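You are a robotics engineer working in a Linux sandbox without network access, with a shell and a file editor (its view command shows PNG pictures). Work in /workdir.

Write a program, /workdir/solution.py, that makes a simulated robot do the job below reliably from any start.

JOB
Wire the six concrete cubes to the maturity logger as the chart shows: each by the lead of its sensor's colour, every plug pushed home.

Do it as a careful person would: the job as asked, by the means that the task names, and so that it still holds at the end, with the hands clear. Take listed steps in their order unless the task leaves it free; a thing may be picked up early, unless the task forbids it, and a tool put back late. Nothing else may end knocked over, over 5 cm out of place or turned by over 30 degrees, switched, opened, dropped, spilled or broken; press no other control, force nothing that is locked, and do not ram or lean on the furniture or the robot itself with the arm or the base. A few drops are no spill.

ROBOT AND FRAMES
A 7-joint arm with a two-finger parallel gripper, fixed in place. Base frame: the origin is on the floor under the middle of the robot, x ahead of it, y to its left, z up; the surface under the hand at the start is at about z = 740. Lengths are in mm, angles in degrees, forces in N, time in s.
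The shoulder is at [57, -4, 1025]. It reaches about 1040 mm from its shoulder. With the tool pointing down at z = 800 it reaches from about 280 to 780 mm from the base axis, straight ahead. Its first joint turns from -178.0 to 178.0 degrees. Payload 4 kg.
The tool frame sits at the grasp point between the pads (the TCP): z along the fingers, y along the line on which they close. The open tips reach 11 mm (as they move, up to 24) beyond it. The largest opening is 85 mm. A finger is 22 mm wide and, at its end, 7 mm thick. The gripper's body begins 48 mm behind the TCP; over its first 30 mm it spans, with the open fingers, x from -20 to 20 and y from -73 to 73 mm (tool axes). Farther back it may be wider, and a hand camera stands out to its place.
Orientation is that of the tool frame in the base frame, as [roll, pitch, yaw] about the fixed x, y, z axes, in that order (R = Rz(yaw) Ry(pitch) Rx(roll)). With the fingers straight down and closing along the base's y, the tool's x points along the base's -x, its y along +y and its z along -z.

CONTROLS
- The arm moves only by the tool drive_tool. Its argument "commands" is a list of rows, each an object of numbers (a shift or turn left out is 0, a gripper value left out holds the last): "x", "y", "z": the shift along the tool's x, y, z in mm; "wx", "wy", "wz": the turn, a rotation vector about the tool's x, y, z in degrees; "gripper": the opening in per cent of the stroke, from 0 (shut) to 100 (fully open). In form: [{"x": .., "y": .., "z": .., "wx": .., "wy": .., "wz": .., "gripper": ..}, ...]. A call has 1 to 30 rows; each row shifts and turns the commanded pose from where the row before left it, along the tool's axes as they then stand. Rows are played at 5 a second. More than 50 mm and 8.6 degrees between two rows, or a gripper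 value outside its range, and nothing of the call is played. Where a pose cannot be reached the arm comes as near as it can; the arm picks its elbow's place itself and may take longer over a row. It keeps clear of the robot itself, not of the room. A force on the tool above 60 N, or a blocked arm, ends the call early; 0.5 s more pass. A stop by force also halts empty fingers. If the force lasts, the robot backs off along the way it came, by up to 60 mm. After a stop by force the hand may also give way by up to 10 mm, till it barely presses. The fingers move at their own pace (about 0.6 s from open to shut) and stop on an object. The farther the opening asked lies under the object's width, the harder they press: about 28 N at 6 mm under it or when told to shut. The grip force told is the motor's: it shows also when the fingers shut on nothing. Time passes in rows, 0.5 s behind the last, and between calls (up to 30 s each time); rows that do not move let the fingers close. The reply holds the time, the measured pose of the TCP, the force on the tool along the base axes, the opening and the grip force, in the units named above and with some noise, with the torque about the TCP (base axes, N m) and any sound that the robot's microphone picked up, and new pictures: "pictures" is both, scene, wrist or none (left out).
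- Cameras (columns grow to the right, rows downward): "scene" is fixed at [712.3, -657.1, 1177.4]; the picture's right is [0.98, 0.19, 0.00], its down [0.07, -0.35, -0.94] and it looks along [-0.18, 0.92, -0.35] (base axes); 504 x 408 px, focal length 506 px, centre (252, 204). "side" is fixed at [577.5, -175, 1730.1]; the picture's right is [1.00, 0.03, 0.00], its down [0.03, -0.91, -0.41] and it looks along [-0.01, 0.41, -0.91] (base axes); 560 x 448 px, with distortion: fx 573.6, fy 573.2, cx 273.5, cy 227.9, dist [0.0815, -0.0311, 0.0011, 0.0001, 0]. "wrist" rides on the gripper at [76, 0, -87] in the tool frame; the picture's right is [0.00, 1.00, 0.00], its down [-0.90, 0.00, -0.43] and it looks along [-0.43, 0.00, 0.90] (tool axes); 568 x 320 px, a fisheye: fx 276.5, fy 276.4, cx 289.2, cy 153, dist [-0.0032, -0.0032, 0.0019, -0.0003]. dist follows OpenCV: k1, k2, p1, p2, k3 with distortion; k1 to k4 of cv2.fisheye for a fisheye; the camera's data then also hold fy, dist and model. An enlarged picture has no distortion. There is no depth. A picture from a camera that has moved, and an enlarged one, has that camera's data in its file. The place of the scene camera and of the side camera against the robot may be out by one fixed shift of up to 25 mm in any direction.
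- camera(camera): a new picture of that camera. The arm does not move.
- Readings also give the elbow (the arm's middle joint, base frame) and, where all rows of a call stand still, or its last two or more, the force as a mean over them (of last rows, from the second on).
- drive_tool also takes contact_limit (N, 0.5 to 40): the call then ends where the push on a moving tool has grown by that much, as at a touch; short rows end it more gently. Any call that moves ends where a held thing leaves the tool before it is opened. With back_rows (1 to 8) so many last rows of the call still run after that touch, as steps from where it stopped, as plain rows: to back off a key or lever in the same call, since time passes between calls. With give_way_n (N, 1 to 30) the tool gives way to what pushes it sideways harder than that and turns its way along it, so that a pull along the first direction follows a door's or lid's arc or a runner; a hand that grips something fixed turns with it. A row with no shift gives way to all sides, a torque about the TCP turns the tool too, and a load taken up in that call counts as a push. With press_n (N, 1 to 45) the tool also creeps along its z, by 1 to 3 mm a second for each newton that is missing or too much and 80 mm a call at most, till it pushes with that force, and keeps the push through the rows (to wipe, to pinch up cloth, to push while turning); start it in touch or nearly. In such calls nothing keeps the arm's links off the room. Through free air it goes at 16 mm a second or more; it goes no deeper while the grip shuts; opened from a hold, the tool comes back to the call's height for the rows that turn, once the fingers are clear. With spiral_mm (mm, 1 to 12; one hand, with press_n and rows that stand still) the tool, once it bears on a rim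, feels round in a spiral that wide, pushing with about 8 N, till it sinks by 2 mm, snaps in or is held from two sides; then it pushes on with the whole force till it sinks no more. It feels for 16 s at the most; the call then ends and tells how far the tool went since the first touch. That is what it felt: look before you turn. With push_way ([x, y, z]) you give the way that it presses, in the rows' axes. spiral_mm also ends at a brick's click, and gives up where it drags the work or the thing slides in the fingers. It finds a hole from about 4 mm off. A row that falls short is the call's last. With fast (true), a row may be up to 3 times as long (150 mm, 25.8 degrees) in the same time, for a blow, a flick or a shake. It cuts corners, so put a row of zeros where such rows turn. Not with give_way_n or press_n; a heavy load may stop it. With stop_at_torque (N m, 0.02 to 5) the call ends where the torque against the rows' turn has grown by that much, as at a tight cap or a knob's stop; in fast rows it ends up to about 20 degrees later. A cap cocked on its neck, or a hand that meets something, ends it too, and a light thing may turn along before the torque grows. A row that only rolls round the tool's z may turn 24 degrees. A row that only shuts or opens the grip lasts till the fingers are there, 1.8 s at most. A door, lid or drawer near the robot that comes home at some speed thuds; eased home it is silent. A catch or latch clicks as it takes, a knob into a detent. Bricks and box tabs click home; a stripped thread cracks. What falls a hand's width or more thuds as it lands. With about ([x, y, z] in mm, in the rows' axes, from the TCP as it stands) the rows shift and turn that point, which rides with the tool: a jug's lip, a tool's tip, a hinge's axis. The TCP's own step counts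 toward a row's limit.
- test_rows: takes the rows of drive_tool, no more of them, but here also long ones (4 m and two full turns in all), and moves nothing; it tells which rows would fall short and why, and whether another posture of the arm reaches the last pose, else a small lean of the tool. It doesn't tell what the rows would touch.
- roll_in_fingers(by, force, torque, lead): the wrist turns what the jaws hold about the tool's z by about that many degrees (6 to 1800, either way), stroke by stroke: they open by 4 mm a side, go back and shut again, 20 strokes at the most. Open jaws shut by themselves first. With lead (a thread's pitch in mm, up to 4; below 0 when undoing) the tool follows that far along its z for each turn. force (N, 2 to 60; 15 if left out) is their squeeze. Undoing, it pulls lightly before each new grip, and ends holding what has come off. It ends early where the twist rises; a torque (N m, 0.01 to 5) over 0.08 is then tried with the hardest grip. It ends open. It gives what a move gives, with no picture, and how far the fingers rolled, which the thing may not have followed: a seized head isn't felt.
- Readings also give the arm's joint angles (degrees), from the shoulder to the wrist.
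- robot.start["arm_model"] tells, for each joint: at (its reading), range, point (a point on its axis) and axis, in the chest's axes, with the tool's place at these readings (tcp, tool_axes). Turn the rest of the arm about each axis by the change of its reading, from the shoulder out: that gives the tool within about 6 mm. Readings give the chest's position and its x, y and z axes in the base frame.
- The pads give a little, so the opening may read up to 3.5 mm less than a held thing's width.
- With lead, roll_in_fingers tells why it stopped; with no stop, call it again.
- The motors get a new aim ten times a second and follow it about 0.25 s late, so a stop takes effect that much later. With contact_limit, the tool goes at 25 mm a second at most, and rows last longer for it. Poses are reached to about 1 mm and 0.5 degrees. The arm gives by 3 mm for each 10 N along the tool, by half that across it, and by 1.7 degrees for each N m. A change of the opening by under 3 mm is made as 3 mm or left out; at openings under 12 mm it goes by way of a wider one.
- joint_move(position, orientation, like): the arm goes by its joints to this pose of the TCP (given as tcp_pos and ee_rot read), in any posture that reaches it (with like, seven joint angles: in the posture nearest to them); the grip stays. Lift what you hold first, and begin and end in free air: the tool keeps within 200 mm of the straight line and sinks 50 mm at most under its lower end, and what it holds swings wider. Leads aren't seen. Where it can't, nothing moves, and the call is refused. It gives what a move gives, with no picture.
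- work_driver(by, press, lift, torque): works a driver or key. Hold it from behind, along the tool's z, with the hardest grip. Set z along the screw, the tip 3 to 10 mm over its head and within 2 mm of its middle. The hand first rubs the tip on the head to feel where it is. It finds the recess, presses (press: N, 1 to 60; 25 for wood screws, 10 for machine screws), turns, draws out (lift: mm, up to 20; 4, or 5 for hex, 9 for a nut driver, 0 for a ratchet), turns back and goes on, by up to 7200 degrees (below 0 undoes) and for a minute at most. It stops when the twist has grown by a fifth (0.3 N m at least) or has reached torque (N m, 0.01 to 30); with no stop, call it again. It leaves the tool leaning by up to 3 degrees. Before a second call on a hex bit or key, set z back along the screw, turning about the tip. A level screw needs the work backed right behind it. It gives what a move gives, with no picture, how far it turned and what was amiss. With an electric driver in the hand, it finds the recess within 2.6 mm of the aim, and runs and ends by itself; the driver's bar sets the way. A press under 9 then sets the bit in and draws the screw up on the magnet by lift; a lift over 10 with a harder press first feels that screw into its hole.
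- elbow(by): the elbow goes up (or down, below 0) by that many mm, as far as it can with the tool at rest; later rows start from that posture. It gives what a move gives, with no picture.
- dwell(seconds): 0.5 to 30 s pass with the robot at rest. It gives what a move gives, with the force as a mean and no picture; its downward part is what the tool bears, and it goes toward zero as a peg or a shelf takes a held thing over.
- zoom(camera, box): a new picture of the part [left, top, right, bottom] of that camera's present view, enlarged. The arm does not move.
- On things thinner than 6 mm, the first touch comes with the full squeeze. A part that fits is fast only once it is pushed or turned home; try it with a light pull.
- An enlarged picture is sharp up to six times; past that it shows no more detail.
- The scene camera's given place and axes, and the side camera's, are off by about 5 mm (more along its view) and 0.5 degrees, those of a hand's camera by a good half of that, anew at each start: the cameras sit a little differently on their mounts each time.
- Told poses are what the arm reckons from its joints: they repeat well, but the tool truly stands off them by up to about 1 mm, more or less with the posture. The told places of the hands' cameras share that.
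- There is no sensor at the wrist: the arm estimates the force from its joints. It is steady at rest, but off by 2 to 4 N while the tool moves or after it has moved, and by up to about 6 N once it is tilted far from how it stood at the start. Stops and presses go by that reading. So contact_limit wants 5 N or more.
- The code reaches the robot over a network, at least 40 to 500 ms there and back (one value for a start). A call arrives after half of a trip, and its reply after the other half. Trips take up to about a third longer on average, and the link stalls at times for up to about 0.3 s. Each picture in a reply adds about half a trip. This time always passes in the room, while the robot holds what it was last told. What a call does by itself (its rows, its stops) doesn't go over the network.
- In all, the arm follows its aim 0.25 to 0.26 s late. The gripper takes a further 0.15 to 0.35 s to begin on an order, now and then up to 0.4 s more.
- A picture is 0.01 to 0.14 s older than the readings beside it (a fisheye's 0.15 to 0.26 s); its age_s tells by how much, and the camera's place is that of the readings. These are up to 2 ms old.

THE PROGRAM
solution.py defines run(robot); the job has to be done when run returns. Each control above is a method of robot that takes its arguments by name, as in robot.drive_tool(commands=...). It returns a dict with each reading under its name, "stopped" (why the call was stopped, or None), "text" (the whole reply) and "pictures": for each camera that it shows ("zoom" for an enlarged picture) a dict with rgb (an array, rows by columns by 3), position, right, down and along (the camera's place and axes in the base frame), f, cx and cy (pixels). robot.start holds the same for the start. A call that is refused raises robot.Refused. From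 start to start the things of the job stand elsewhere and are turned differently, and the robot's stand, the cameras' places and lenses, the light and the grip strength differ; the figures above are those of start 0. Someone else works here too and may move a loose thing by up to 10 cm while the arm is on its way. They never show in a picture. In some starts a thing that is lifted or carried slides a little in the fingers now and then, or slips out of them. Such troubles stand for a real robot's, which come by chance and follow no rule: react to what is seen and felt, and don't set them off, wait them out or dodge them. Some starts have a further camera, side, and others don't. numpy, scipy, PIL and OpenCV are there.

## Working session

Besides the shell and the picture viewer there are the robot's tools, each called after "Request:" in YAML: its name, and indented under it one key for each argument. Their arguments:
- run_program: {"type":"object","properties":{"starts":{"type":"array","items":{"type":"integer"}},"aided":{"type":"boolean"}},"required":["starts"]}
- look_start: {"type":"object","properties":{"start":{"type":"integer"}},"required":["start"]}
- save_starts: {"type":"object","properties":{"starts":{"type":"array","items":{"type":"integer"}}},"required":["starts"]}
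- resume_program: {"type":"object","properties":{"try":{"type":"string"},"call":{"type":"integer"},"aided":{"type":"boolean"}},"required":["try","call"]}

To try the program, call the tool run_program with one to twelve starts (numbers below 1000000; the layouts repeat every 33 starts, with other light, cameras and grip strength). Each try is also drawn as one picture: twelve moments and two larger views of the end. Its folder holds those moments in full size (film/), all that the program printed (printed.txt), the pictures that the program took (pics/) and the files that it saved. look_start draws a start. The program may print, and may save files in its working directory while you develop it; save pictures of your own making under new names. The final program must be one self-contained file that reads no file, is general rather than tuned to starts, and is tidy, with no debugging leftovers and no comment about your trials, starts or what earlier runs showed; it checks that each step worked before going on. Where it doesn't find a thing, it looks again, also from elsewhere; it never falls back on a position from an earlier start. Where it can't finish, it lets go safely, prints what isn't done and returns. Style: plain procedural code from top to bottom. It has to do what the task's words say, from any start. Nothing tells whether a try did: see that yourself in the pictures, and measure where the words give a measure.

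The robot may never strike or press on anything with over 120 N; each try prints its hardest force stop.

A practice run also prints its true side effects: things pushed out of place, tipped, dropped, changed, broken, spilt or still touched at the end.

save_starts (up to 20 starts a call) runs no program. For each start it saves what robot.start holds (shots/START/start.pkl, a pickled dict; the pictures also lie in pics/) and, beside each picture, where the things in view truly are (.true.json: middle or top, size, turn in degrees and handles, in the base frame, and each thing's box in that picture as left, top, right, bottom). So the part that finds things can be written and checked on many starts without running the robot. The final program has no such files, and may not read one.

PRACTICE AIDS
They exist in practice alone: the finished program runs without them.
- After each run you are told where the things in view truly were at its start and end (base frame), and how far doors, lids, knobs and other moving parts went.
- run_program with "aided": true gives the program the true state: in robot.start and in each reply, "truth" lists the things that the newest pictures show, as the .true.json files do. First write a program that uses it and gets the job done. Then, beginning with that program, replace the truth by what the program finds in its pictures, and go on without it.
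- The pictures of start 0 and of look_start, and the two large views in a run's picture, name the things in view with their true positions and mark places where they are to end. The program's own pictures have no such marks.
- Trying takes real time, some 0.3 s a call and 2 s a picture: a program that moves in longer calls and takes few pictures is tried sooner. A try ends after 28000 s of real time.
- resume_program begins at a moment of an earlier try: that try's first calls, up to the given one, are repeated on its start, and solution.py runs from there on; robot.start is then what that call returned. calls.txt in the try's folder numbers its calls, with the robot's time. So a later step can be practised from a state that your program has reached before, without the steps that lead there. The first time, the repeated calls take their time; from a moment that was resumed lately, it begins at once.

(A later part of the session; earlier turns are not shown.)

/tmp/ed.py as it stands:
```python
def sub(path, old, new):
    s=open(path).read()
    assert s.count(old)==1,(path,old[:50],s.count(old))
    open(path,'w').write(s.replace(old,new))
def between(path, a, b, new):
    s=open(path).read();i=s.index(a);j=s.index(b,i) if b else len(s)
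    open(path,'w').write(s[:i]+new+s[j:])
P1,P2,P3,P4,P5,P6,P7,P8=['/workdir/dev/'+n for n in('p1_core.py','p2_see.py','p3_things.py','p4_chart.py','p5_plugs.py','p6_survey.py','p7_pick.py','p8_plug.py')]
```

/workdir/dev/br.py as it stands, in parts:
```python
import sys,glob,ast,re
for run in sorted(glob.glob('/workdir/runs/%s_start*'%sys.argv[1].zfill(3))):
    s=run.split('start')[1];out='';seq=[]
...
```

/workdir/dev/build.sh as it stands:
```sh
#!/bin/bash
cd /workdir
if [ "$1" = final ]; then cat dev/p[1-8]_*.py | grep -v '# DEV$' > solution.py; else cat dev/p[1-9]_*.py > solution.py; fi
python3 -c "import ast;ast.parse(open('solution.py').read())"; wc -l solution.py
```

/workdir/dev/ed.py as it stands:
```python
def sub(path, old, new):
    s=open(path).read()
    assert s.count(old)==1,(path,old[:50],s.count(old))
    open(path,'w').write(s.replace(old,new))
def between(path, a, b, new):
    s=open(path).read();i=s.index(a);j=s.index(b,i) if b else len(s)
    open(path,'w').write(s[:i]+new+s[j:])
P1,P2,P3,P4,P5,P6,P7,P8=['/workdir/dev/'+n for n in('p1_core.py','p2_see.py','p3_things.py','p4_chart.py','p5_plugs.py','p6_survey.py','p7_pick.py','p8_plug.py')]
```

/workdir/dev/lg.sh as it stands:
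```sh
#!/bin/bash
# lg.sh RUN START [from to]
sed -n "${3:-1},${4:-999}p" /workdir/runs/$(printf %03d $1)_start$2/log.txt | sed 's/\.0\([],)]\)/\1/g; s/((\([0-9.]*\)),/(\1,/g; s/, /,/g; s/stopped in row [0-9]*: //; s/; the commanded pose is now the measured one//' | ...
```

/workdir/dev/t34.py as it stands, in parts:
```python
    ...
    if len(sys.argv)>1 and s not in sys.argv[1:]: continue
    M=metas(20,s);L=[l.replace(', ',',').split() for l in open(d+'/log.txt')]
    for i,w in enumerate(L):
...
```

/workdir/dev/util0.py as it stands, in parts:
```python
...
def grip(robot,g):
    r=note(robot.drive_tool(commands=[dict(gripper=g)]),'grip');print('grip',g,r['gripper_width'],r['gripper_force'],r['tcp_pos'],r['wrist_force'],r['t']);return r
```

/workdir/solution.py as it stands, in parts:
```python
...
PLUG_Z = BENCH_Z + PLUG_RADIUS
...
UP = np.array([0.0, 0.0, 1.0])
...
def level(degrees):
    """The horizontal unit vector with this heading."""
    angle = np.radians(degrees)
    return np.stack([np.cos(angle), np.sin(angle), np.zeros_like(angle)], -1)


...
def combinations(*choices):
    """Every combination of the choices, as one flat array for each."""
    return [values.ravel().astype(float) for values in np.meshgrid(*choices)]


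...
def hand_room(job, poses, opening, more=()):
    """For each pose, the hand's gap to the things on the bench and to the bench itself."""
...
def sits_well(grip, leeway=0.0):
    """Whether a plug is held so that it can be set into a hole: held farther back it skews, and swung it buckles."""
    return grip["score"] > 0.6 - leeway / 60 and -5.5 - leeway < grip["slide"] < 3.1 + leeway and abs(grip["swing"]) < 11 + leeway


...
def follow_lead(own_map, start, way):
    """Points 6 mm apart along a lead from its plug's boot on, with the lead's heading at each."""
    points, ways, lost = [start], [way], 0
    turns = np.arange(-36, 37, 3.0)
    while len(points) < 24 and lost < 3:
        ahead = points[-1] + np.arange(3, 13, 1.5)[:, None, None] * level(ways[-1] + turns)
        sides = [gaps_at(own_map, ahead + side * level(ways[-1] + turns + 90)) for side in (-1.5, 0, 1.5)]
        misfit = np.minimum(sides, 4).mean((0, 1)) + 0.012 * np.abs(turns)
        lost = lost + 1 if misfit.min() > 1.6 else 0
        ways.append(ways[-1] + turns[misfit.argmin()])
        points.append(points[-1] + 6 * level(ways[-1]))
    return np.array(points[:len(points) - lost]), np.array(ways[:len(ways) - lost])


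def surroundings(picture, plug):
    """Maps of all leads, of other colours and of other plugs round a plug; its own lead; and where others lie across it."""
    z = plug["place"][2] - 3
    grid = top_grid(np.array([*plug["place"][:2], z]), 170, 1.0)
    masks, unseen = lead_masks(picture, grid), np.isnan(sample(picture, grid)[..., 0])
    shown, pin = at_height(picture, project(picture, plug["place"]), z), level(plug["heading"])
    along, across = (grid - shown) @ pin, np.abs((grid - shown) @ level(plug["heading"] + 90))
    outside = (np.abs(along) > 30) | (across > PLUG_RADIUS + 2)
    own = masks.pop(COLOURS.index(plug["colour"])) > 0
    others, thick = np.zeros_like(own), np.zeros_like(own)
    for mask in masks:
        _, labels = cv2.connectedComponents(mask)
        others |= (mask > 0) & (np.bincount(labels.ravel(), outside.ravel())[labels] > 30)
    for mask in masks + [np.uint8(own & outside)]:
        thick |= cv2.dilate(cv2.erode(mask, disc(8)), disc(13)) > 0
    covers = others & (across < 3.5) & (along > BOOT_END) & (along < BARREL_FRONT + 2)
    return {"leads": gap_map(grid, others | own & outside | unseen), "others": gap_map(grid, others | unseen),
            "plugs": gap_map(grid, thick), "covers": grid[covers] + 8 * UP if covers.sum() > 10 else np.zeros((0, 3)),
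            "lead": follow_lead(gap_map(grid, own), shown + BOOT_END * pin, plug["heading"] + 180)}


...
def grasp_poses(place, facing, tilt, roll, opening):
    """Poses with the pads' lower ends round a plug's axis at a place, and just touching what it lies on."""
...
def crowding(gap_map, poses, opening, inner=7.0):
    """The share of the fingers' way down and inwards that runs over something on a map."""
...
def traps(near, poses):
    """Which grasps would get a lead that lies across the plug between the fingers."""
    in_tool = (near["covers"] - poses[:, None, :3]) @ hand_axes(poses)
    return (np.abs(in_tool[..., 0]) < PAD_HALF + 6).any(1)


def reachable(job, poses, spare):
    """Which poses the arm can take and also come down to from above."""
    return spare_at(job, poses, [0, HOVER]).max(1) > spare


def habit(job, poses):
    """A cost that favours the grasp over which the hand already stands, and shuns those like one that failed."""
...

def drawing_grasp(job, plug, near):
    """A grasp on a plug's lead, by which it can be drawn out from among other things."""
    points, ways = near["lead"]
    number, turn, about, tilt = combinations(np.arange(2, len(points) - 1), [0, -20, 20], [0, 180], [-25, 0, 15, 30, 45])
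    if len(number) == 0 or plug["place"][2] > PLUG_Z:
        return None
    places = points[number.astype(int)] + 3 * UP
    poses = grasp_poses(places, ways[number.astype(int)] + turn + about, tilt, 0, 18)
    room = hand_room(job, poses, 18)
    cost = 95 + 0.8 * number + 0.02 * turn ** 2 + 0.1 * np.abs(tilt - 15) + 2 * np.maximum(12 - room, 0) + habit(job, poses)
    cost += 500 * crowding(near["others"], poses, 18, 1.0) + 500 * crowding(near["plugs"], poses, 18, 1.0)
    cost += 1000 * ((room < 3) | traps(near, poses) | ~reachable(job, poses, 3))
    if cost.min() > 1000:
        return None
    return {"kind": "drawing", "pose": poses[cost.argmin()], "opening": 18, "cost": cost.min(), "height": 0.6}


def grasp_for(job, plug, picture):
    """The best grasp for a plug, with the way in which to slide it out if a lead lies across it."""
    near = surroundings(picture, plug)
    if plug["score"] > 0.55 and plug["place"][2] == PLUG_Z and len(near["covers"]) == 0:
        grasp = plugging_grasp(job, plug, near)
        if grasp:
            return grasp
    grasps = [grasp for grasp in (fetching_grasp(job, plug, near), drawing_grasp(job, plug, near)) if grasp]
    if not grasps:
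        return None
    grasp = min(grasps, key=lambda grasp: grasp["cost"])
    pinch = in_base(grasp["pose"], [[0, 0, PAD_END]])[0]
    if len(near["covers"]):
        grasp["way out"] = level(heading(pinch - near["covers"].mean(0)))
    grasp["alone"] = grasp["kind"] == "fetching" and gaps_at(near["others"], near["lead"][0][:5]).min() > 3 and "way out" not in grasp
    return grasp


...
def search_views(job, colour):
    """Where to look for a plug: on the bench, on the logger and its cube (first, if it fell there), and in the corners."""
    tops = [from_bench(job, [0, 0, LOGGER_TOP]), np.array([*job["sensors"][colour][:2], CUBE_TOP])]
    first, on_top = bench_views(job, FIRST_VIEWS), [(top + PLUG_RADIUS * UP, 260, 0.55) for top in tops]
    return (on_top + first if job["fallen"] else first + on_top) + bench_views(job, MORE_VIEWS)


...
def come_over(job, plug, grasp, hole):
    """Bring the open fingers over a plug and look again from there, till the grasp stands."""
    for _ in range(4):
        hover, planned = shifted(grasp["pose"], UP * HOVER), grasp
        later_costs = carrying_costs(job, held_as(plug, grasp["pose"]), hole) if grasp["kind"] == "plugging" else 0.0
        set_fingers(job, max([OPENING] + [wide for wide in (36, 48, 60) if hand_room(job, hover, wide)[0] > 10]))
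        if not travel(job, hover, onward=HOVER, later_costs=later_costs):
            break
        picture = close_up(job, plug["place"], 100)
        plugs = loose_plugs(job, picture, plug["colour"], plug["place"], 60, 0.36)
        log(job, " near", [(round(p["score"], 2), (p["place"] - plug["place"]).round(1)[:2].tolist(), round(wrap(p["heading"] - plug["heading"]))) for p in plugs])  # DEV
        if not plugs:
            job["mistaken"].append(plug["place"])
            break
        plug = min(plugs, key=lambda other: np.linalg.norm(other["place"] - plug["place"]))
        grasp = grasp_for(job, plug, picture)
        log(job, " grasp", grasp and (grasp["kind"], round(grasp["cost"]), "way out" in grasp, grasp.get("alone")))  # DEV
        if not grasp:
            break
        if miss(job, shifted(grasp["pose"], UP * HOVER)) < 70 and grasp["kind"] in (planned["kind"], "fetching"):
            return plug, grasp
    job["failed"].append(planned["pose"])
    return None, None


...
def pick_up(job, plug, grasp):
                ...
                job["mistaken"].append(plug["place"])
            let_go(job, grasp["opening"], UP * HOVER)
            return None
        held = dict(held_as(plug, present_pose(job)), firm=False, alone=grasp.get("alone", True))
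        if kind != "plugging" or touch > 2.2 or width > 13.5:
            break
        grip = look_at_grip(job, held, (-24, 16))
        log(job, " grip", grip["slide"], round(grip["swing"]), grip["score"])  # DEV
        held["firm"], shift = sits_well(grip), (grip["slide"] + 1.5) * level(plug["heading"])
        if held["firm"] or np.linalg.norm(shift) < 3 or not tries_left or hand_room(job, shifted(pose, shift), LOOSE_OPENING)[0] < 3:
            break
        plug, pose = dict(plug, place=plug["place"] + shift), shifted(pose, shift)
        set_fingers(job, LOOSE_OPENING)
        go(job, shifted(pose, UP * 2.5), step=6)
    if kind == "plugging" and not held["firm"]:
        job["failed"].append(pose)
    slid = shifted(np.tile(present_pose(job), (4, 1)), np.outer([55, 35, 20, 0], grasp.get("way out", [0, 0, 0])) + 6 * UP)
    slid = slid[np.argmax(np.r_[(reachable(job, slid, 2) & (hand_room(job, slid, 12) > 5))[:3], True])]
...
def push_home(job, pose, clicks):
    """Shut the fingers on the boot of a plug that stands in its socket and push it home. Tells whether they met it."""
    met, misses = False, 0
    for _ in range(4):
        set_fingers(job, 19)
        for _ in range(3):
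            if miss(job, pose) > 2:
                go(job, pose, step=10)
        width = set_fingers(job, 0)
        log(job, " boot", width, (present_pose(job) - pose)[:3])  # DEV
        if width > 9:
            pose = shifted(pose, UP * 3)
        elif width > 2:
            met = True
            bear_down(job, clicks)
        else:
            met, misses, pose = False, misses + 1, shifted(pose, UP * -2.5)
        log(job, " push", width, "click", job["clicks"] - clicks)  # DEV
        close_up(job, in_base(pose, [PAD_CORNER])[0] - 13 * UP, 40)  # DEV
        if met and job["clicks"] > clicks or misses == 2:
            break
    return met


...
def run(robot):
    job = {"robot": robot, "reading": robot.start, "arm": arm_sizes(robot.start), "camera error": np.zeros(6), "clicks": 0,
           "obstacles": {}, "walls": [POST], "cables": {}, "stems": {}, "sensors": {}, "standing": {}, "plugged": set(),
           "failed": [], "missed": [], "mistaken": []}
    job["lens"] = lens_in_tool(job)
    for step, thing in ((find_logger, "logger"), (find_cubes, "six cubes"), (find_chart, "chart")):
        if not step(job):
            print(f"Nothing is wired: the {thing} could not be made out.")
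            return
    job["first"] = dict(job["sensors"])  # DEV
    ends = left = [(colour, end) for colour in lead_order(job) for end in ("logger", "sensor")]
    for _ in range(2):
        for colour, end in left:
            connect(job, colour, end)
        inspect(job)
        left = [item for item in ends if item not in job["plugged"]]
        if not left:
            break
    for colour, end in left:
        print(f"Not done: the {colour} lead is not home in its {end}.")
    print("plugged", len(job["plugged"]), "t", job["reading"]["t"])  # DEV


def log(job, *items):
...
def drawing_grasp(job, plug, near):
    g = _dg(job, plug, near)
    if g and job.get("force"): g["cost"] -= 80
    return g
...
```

View /workdir/dev/a.png

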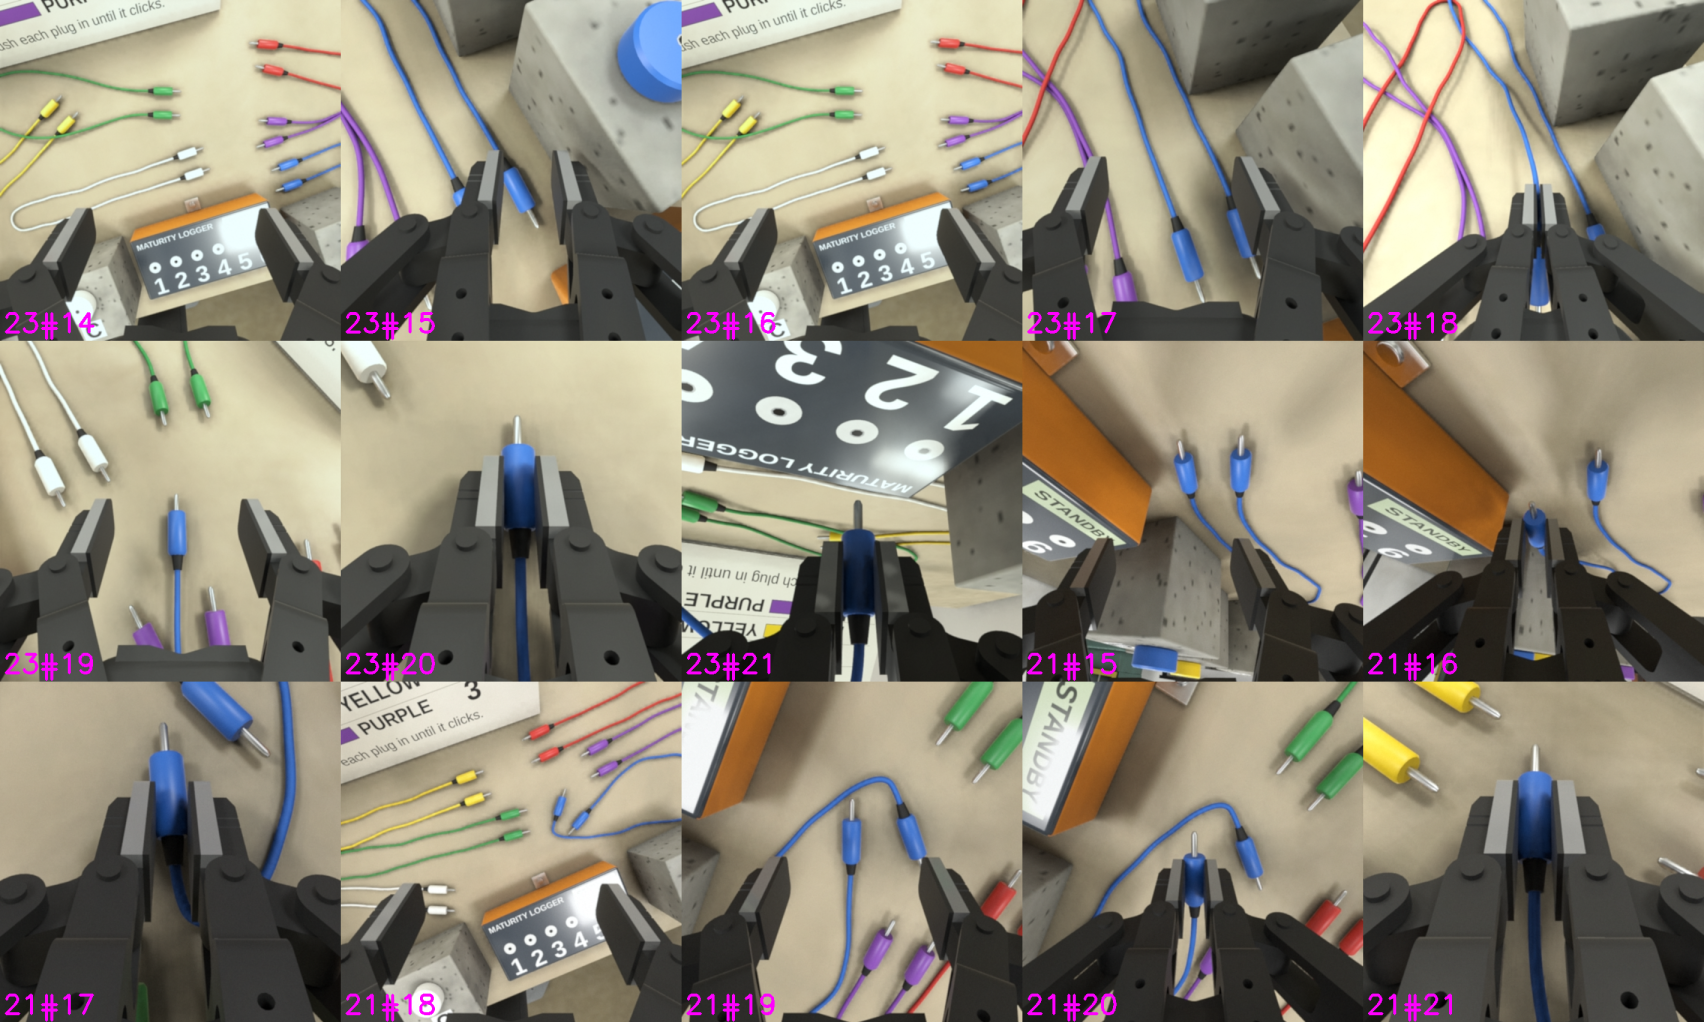

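```bash
cd /workdir; cat > dev/e5.py <<'E'
from ed import *
between(P7,'def drawing_grasp(','def grasp_for(','''def drawing_grasp(job, plug, near):
    """A grasp on a plug's lead, by which it can be drawn out from among other things."""
    (points, ways), best = near["lead"], None
    numbers = [number for number in range(2, len(points) - 1) if number < 12 or number % 2]
    for opening, turns in ((18, [0, -20, 20]), (32, [-40, 40]), (40, [-55, 55])) if numbers and plug["place"][2] == PLUG_Z else ():
        number, turn, about, tilt = combinations(numbers, turns, [0, 180], [-25, 0, 15, 30, 45])
        poses = grasp_poses(points[number.astype(int)] + 3 * UP, ways[number.astype(int)] + turn + about, tilt, 0, opening)
        room = hand_room(job, poses, opening)
        cost = 95 + 0.8 * number + 0.015 * turn ** 2 + 0.1 * np.abs(tilt - 15) + 2 * np.maximum(12 - room, 0) + habit(job, poses)
        cost += 500 * (crowding(near["others"], poses, opening, 1.0) + crowding(near["plugs"], poses, opening, 1.0))
        cost += 1000 * ((room < 3) | traps(near, poses) | ~reachable(job, poses, 3))
        if cost.min() < (best["cost"] if best else 1000):
            best = {"kind": "drawing", "pose": poses[cost.argmin()], "opening": opening, "cost": cost.min(), "height": 0.6}
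    return best


''')
sub(P7,'while len(points) < 24 and','while len(points) < 36 and')
sub(P7,'z]), 170, 1.0)','z]), 240, 1.0)')
sub(P7,'''        if not plugs:
            job["mistaken"].append(plug["place"])
            break
''','''        if not plugs and grasp["kind"] == "drawing":
            return plug, grasp
        if not plugs:
            job["mistaken"].append(plug["place"])
            break
''')
E
python3 dev/e5.py; dev/build.sh; sed -n '/^_dg, _sp/,$p' old/test21.py >> solution.py
cat > dev/sm.py <<'E'
import sys,glob,re
# sm.py RUN [starts]: one line for each connect
for run in sorted(glob.glob('/workdir/runs/%s_start*'%sys.argv[1].zfill(3))):
    s=run.split('start')[1]
    if len(sys.argv)>2 and s not in sys.argv[2:]: continue
    out='START '+s
    for ln,l in enumerate(open(run+'/log.txt'),1):
        l=l.replace(', ',',').replace('.0,',',').replace('.0]',']');w=l.split()
        k=w[2]
        if k=='==': out+='\n L%d %s %s%s:'%(ln,w[1],w[3][0],w[4][0].upper())
        elif k in('red','green','blue','white','yellow','purple'): out+=' c'+('^' if ',746]' not in w[3] else '')+('0' if w[-1]=='None' else '')
        elif k=='near': out+=(' n0' if w[3]=='[]' else '')
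        elif k=='grasp': out+=' g0' if w[3]=='None' else ' ~' if w[3].split(',')[2]=='True' else ''
        elif k=='take':
            ok=0.8<float(w[7])<9 if w[3]=='drawing' else 9<float(w[7])<13.5
            out+=' %s'%{'p':'T','f':'f','d':'d'}[w[3][0]]+('' if ok else '(w%s)'%w[7][:-1])+('(t%s)'%w[5][:-1] if float(w[5])>2.2 else '')
        elif k=='grip': out+='' if -5.5<float(w[3])<3.1 and abs(int(w[4]))<7 and float(w[5])>0.6 else '(%s,%s,%s)'%(w[3][:-1],w[4],w[5])
        elif k=='laid': out+=('s' if w[-1]=='True' else 'l') if w[3]=='True' else 'L!'
        elif k=='hole': out+=' H'+('' if float(w[5])>0.8 else '(m%s)'%w[5])+('' if -7<float(w[8])<6 and abs(int(w[9]))<9 and float(w[10])>0.6 else '(%s,%s,%s)'%(w[8][:-1],w[9],w[10]))
        elif k=='poke': out+='p' if float(w[5])<5.8 else 'P'
        elif k=='boot': out+=' b' if 2<float(w[3])<9 else ' B%s'%w[3][:-1]
        elif k=='bear': out+='.' if 'stopped' not in l else '!'
        elif k=='push': out+='*' if w[5]!='0' else '0'
        elif k=='moved':
            big=re.findall(r"'(\w)': (\d\d+)",l);out+=' <moved %s>'%' '.join(a+b for a,b in big) if big else ''
        elif k in('way','spot','logger','cubes','chart','order'): pass
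        else: out+=' <'+' '.join(w[2:])[:60]+'>'
    print(out+'  [t %s]'%w[0])
E
```

```text
1705 solution.py
```

Request:
run_program:
  starts: [23,21]

```text
start 23: the program ran to its end; ended at 862 s after 420 calls; force stops 0; side effects: none; picture: runs/022_start23/film.png
truly, at the start (base frame, mm): green probe lead middle [540.0, 454.0, 744.0]; green probe plug middle [604.0, 294.0, 746.0], turned -154.0 degrees; green probe plug middle [637.0, 310.0, 746.0], turned 26.0 degrees; red probe lead middle [808.0, 26.0, 744.0]; red probe plug middle [741.0, 179.0, 746.0], turned -165.0 degrees; red probe plug middle [769.0, 206.0, 746.0], turned -157.0 degrees; white probe lead middle [430.0, 341.0, 742.0]; white probe plug middle [545.0, 207.0, 746.0], turned -134.0 degrees; white probe plug middle [569.0, 232.0, 746.0], turned 46.0 degrees; blue probe lead middle [745.0, -44.0, 743.0]; blue probe plug middle [599.0, 59.0, 746.0], turned 48.0 degrees; blue probe plug middle [625.0, 82.0, 746.0], turned 48.0 degrees; yellow probe lead middle [360.0, 496.0, 742.0]; yellow probe plug middle [521.0, 425.0, 746.0], turned 72.0 degrees; yellow probe plug middle [532.0, 458.0, 746.0], turned 72.0 degrees; purple probe lead middle [797.0, 31.0, 744.0]
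truly, at the end (base frame, mm): green probe lead middle [540.0, 454.0, 744.0]; green probe plug middle [604.0, 294.0, 746.0], turned -154.0 degrees; green probe plug middle [637.0, 310.0, 746.0], turned 26.0 degrees; red probe lead middle [753.0, 6.0, 750.0]; red probe plug middle [581.0, 94.0, 749.0], turned -38.0 degrees; red probe plug middle [766.0, 200.0, 746.0], turned 32.0 degrees; white probe lead middle [433.0, 287.0, 829.0]; white probe plug middle [487.0, 107.0, 804.0], turned -152.0 degrees; white probe plug middle [331.0, 272.0, 868.0], turned -158.0 degrees; blue probe lead middle [562.0, 61.0, 831.0]; blue probe plug middle [570.0, -9.0, 868.0], turned 86.0 degrees; blue probe plug middle [418.0, 177.0, 804.0], turned 45.0 degrees; yellow probe lead middle [360.0, 496.0, 742.0]; yellow probe plug middle [521.0, 425.0, 746.0], turned 72.0 degrees; yellow probe plug middle [532.0, 458.0, 746.0], turned 72.0 degrees; purple probe lead middle [804.0, 44.0, 745.0]
plugged 4 t 861.7

start 21: the program ran to its end; ended at 907 s after 417 calls; force stops 0; side effects: none; picture: runs/022_start21/film.png
truly, at the start (base frame, mm): green probe lead middle [572.0, 365.0, 742.0]; green probe plug middle [657.0, 210.0, 746.0], turned -144.0 degrees; green probe plug middle [686.0, 231.0, 746.0], turned 36.0 degrees; red probe lead middle [924.0, 100.0, 742.0]; red probe plug middle [787.0, 212.0, 746.0], turned 45.0 degrees; red probe plug middle [812.0, 237.0, 746.0], turned 45.0 degrees; white probe lead middle [459.0, 460.0, 742.0]; white probe plug middle [498.0, 288.0, 746.0], turned -162.0 degrees; white probe plug middle [532.0, 299.0, 746.0], turned -161.0 degrees; blue probe lead middle [823.0, -15.0, 742.0]; blue probe plug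 middle [686.0, 99.0, 746.0], turned -154.0 degrees; blue probe plug middle [717.0, 114.0, 746.0], turned -154.0 degrees; yellow probe lead middle [589.0, 437.0, 742.0]; yellow probe plug middle [689.0, 291.0, 746.0], turned 40.0 degrees; yellow probe plug middle [716.0, 314.0, 746.0], turned 40.0 degrees; purple probe lead middle [942.0, 17.0, 742.0]
truly, at the end (base frame, mm): green probe lead middle [570.0, 367.0, 742.0]; green probe plug middle [653.0, 213.0, 746.0], turned -141.0 degrees; green probe plug middle [686.0, 231.0, 746.0], turned 36.0 degrees; red probe lead middle [924.0, 100.0, 742.0]; red probe plug middle [787.0, 212.0, 746.0], turned 45.0 degrees; red probe plug middle [812.0, 237.0, 746.0], turned 45.0 degrees; white probe lead middle [520.0, 256.0, 831.0]; white probe plug middle [594.0, 71.0, 804.0], turned -152.0 degrees; white probe plug middle [429.0, 249.0, 868.0], turned -153.0 degrees; blue probe lead middle [675.0, 89.0, 810.0]; blue probe plug middle [523.0, 141.0, 804.0], turned 60.0 degrees; blue probe plug middle [706.0, -24.0, 868.0], turned 47.0 degrees; yellow probe lead middle [589.0, 437.0, 742.0]; yellow probe plug middle [689.0, 291.0, 746.0], turned 40.0 degrees; yellow probe plug middle [716.0, 314.0, 746.0], turned 40.0 degrees; purple probe lead middle [942.0, 17.0, 742.0]
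plugged 4 t 906.2
```

```bash
cd /workdir; python3 dev/sm.py 22; dev/lg.sh 22 23 18 | grep -v ' way \|bear' | cut -c1-170; dev/lg.sh 22 21 18 | grep -v ' way \|bear' | cut -c1-170
```

```text
START 21
 L18 #13 bL: c fs T(4.0,-2,0.77) T(6.8,-2,0.81) T(8.0,-1,0.49)s T(9.4,-3,0.37) T HP b....*
 L49 #25 bS: c dl T HP b.....*
 L74 #33 wL: c dl T <TEST top True> c^ fs T(1.4,-7,1.04) HP b....*
 L114 #46 wS: c dl T HP b...*  [t 906]
START 23
 L18 #13 bL: c dl T HP b...*
 L46 #23 bS: c n0 dl T HP b....*
 L72 #32 wL: c dl T <TEST top True> c^ fl T HpP b.....*
 L114 #46 wS: c dl T HP b...*  [t 862]
121 #13 == blue logger
137 #14 blue [(0.94,[165,80,746],-176),(0.93,[163,45,746],-177)] ('drawing',94,[128,45,0],False)
156 #15  near [(0.99,[24,24.2],-3)]
156 #15  grasp ('fetching',73,False,True)
176 #16  near [(0.9,[-23.7,-24.3],6),(0.87,[2.2,-1.7],4)]
176 #16  grasp ('drawing',38,False,False)
195 #17  near [(1,[-2,1.7],0),(0.83,[-27.2,-21.9],3)]
195 #17  grasp ('drawing',26,False,False)
206 #17  take drawing touch 0.19 width 2.10 miss 0.59 up 0.60
208 #18  spot [100,170] turn -15.00 cost 11.22
218 #18  laid True 1.17 2.10 swing False
243 #19  near [(0.99,[1.2,2.9],-2)]
243 #19  grasp ('plugging',0,False,None)
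252 #19  take plugging touch 0.53 width 11.70 miss 1.85 up 1.20
253 #20  grip -0.20 -1 0.80
273 #21  hole facing -65.00 0.88 [-0.1,0.2] fit 1.00 0 0.98
281 #22  poke [1,0] depth 10.34 fit 1.00 1 1.07 tip [0.6,0.5,-10.2]
286 #22  boot 6.80 [0.5,0.1,-0.2]
293 #22  push 6.80 click 1
298 #23 == blue sensor
322 #24 blue [(0.93,[162,42,746],-177)] ('drawing',180,[85,30,0],False)
345 #25  near [(0.92,[-1.6,1.2],-5)]
345 #25  grasp ('drawing',97,False,False)
355 #26  near []
366 #26  take drawing touch -1.01 width 2.10 miss 1.02 up 0.60
368 #27  spot [60,190] turn 15.00 cost 17.56
377 #27  laid True 1.59 2.10 swing False
396 #28  near [(1,[5.4,19.3],-33)]
396 #28  grasp ('plugging',19,False,None)
406 #28  take plugging touch 1.13 width 11.70 miss 4.03 up 1.20
407 #29  grip -1.20 -1 0.74
427 #30  hole facing -75.00 0.98 [0.7,1.1] fit 0.60 3 1.02
434 #31  poke [1,0] depth 8.73 fit 0.40 3 0.97 tip [0.1,0.1,-8.4]
440 #31  boot 6.80 [0.4,0.2,-0.3]
449 #31  push 6.80 click 1
454 #32 == white logger
478 #33 white [(0.91,[20,111,746],1),(0.9,[19,146,746],2)] ('drawing',29,[-180,15,0],False)
493 #34  near [(0.99,[1.5,-0.6],0),(0.98,[25.8,25.1],1)]
493 #34  grasp ('drawing',17,False,False)
503 #34  take drawing touch 0.74 width 2.30 miss 1.52 up 0.60
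505 #35  spot [80,170] turn 0.00 cost 6.62
513 #35  laid True 1.05 2.30 swing False
534 #36  near [(1,[-2.7,-0.8],2)]
534 #36  grasp ('plugging',0,False,None)
545 #36  take plugging touch 0.93 width 11.70 miss 2.68 up 1.20
546 #37  grip -1.40 0 0.99
558 #37 TEST top True
578 #38 white [(0.58,[-26,-32,797],-47)] ('fetching',90,[0,0,0],False)
592 #39  near [(0.55,[-0.1,3.1],1),(0.46,[-12.1,58.5],98),(0.43,[-39,35.5],-22),(0.42,[27.8,13.2],64),(0.4,[-9,17.4],-111)]
592 #39  grasp ('fetching',75,False,np.False_)
602 #39  take fetching touch 1.34 width 11.70 miss 4.87 up 3.60
605 #40  spot [100,110] turn 0.00 cost 15.76
619 #40  laid True 1.17 11.70 swing False
630 #41  near [(1,[-0.1,-4.1],18)]
630 #41  grasp ('plugging',0,False,None)
639 #41  take plugging touch 0.13 width 11.70 miss 1.63 up 1.20
641 #42  grip -1.20 0 1.07
658 #43  hole facing -85.00 0.86 [-0.1,0.2] fit -0.00 6 1.00
664 #44  poke [1,0] depth 1.43 fit -0.40 1 1.06 tip [-1,-0.1,-0.9]
670 #45  poke [1,0] depth 8.02 fit -0.20 1 0.81 tip [0.3,0.2,-8.2]
676 #45  boot 6.50 [0.4,-0.5,0]
687 #45  push 6.50 click 1
692 #46 == white sensor
708 #47 white [(0.88,[36,154,746],-40)] ('drawing',29,[-180,15,0],False)
722 #48  near [(0.99,[0.3,-0.5],0)]
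722 #48  grasp ('drawing',17,False,False)
732 #48  take drawing touch 0.84 width 2.30 miss 2.66 up 0.60
734 #49  spot [0,130] turn 0.00 cost 3.60
741 #49  laid True 0.51 2.30 swing False
765 #50  near [(1,[4.7,0.2],-2)]
765 #50  grasp ('plugging',0,False,None)
774 #50  take plugging touch 0.03 width 11.70 miss 2.21 up 1.20
776 #51  grip -1.20 -2 1.06
793 #52  hole facing -135.00 1.00 [0.2,0.2] fit 1.40 4 0.87
800 #53  poke [1,0] depth 10.63 fit 1.00 3 0.90 tip [-0.1,-0.3,-10]
806 #53  boot 6.50 [-0.2,0.1,0.1]
813 #53  push 6.50 click 1
844 #55 moved {'r': 1,'g': 1,'w': 1}
848 #56 moved {'w': 0}
862 #57 moved {'y': 0,'b': 2,'p': 1}
143 #13 == blue logger
160 #14 blue [(0.96,[96,85,746],160),(0.96,[107,117,746],160)] ('fetching',81,[-10,-30,7],False)
174 #15  near [(0.8,[0.6,-1.8],1),(0.79,[31.6,13.5],1)]
174 #15  grasp ('fetching',72,False,True)
187 #15  take fetching touch -0.21 width 12.50 miss 1.38 up 1.20
190 #16  spot [60,150] turn -165.00 cost 44.93
210 #16  laid True 1.58 12.50 swing True
222 #16  take plugging touch 0.13 width 11.60 miss 1.90 up 1.20
224 #17  grip 4.00 -2 0.77
235 #17  take plugging touch 0.03 width 11.60 miss 1.08 up 1.20
236 #18  grip 6.80 -2 0.81
246 #18  take plugging touch 0.23 width 11.90 miss 2.30 up 1.20
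248 #19  grip 8.00 -1 0.49
252 #20  spot [100,190] turn 15.00 cost 7.05
259 #20  laid True 0.92 11.90 swing True
270 #20  take plugging touch 0.33 width 11.60 miss 2.32 up 1.20
271 #21  grip 9.40 -3 0.37
282 #21  take plugging touch 0.13 width 11.60 miss 2.15 up 1.20
284 #22  grip -0.60 -2 0.80
302 #23  hole facing -95.00 0.84 [0.9,1.1] fit 1.80 -1 0.99
311 #24  poke [1,0] depth 9.71 fit 1.40 -1 1.09 tip [-0.1,0.6,-9.1]
318 #24  boot 6.40 [-0.6,0.4,0]
328 #24  push 6.40 click 1
334 #25 == blue sensor
352 #26 blue [(0.98,[83,139,746],-148)] ('drawing',29,[174,15,0],False)
365 #27  near [(1,[-1.4,-0.3],0)]
365 #27  grasp ('drawing',17,False,False)
378 #27  take drawing touch 0.54 width 2.30 miss 2.48 up 0.60
381 #28  spot [140,110] turn 135.00 cost 42.54
397 #28  laid True 2.91 2.30 swing False
422 #29  near [(1,[-4.2,1.3],5)]
422 #29  grasp ('plugging',1,False,None)
435 #29  take plugging touch -0.07 width 11.60 miss 2.03 up 1.20
436 #30  grip -1.00 -3 0.83
452 #31  hole facing -70.00 0.99 [0.7,1.4] fit 1.40 -1 1.06
462 #32  poke [1,0] depth 8.39 fit 1.40 -1 0.93 tip [0.4,0.1,-8.3]
468 #32  boot 6.40 [0.1,0.4,0.3]
481 #32  push 6.40 click 1
487 #33 == white logger
503 #34 white [(0.91,[-157,117,746],-27),(0.77,[-173,86,746],-28)] ('fetching',68,[-10,50,0],False)
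523 #35  near [(0.98,[0.5,-1.7],4)]
523 #35  grasp ('drawing',20,False,False)
533 #36  near [(1,[33.7,10],-1),(0.95,[0.3,-0.3],0)]
533 #36  grasp ('drawing',20,False,False)
545 #36  take drawing touch 0.29 width 2.00 miss 0.79 up 0.60
548 #37  spot [-80,110] turn 0.00 cost 7.61
557 #37  laid True 0.93 2.00 swing False
569 #38  near [(1,[-1.4,0.5],6)]
569 #38  grasp ('plugging',0,False,None)
580 #38  take plugging touch -0.07 width 11.60 miss 1.77 up 1.20
582 #39  grip -1.20 -1 1.07
595 #39 TEST top True
618 #40 white [(0.58,[-18,-2,797],-69)] ('fetching',82,[0,0,0],False)
634 #41  near [(0.59,[1.3,1.4],1),(0.44,[36.9,13.4],-110),(0.44,[-4.8,-11.1],-24),(0.37,[-22.3,-27.5],-47)]
634 #41  grasp ('fetching',71,False,True)
646 #41  take fetching touch 1.24 width 11.60 miss 3.29 up 1.20
649 #42  spot [60,130] turn 45.00 cost 21.89
666 #42  laid True 1.17 11.60 swing True
676 #42  take plugging touch 0.23 width 11.60 miss 1.71 up 1.20
678 #43  grip 1.40 -7 1.04
691 #44  hole facing -85.00 0.86 [0.7,1.1] fit 3.80 -5 1.00
699 #45  poke [1,0] depth 8.39 fit 4.20 -4 0.87 tip [0.1,0.2,-8.6]
706 #45  boot 7.20 [-0.6,0.5,-0.4]
716 #45  push 7.20 click 1
722 #46 == white sensor
736 #47 white [(0.94,[-149,124,746],-46)] ('drawing',29,[-177,15,0],False)
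751 #48  near [(0.98,[-0.1,-2.8],1)]
751 #48  grasp ('drawing',17,False,False)
763 #48  take drawing touch 0.94 width 2.00 miss 1.85 up 0.60
767 #49  spot [-60,110] turn 15.00 cost 10.01
776 #49  laid True 1.59 2.00 swing False
802 #50  near [(1,[0.7,1.9],-19)]
802 #50  grasp ('plugging',3,False,None)
814 #50  take plugging touch 0.03 width 11.60 miss 2.00 up 1.20
815 #51  grip -1.40 -2 1.07
836 #52  hole facing -130.00 1.00 [0.3,1] fit 1.20 1 0.97
846 #53  poke [1,0] depth 10.80 fit 1.20 1 0.90 tip [0.1,-0.5,-10.6]
852 #53  boot 6.70 [-0.4,0.2,-0.8]
860 #53  push 6.70 click 1
894 #55 moved {'w': 0,'r': 1,'g': 1}
899 #56 moved {}
906 #57 moved {'y': 1,'b': 1,'p': 2}
```

```bash
cd /workdir; cat > dev/e6.py <<'E'
from ed import *
sub(P7,'260, 0.55) for top','260, 0.5) for top')
sub(P5,'grip["score"] > 0.6 - leeway / 60 and -5.5 - leeway < grip["slide"] < 3.1 + leeway','grip["score"] > 0.62 - leeway / 50 and -5.5 - leeway < grip["slide"] < 4.3 + leeway')
sub(P7,'(grip["slide"] + 1.5) * level(plug["heading"])','(grip["slide"] + (4 if grip["slide"] > 4 else 1)) * level(plug["heading"])')
sub(P7,'np.linalg.norm(shift) < 3 or','np.linalg.norm(shift) < 4 or')
sub(P8,'''    for _ in range(2):
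        for colour, end in left:''','''    for _ in range(3):
        for colour, end in left:''')
E
python3 dev/e6.py; dev/build.sh; mkdir -p old/v23; cp dev/p[1-9]_*.py old/v23/; cp solution.py old/v23.py
```

```text
1705 solution.py
```

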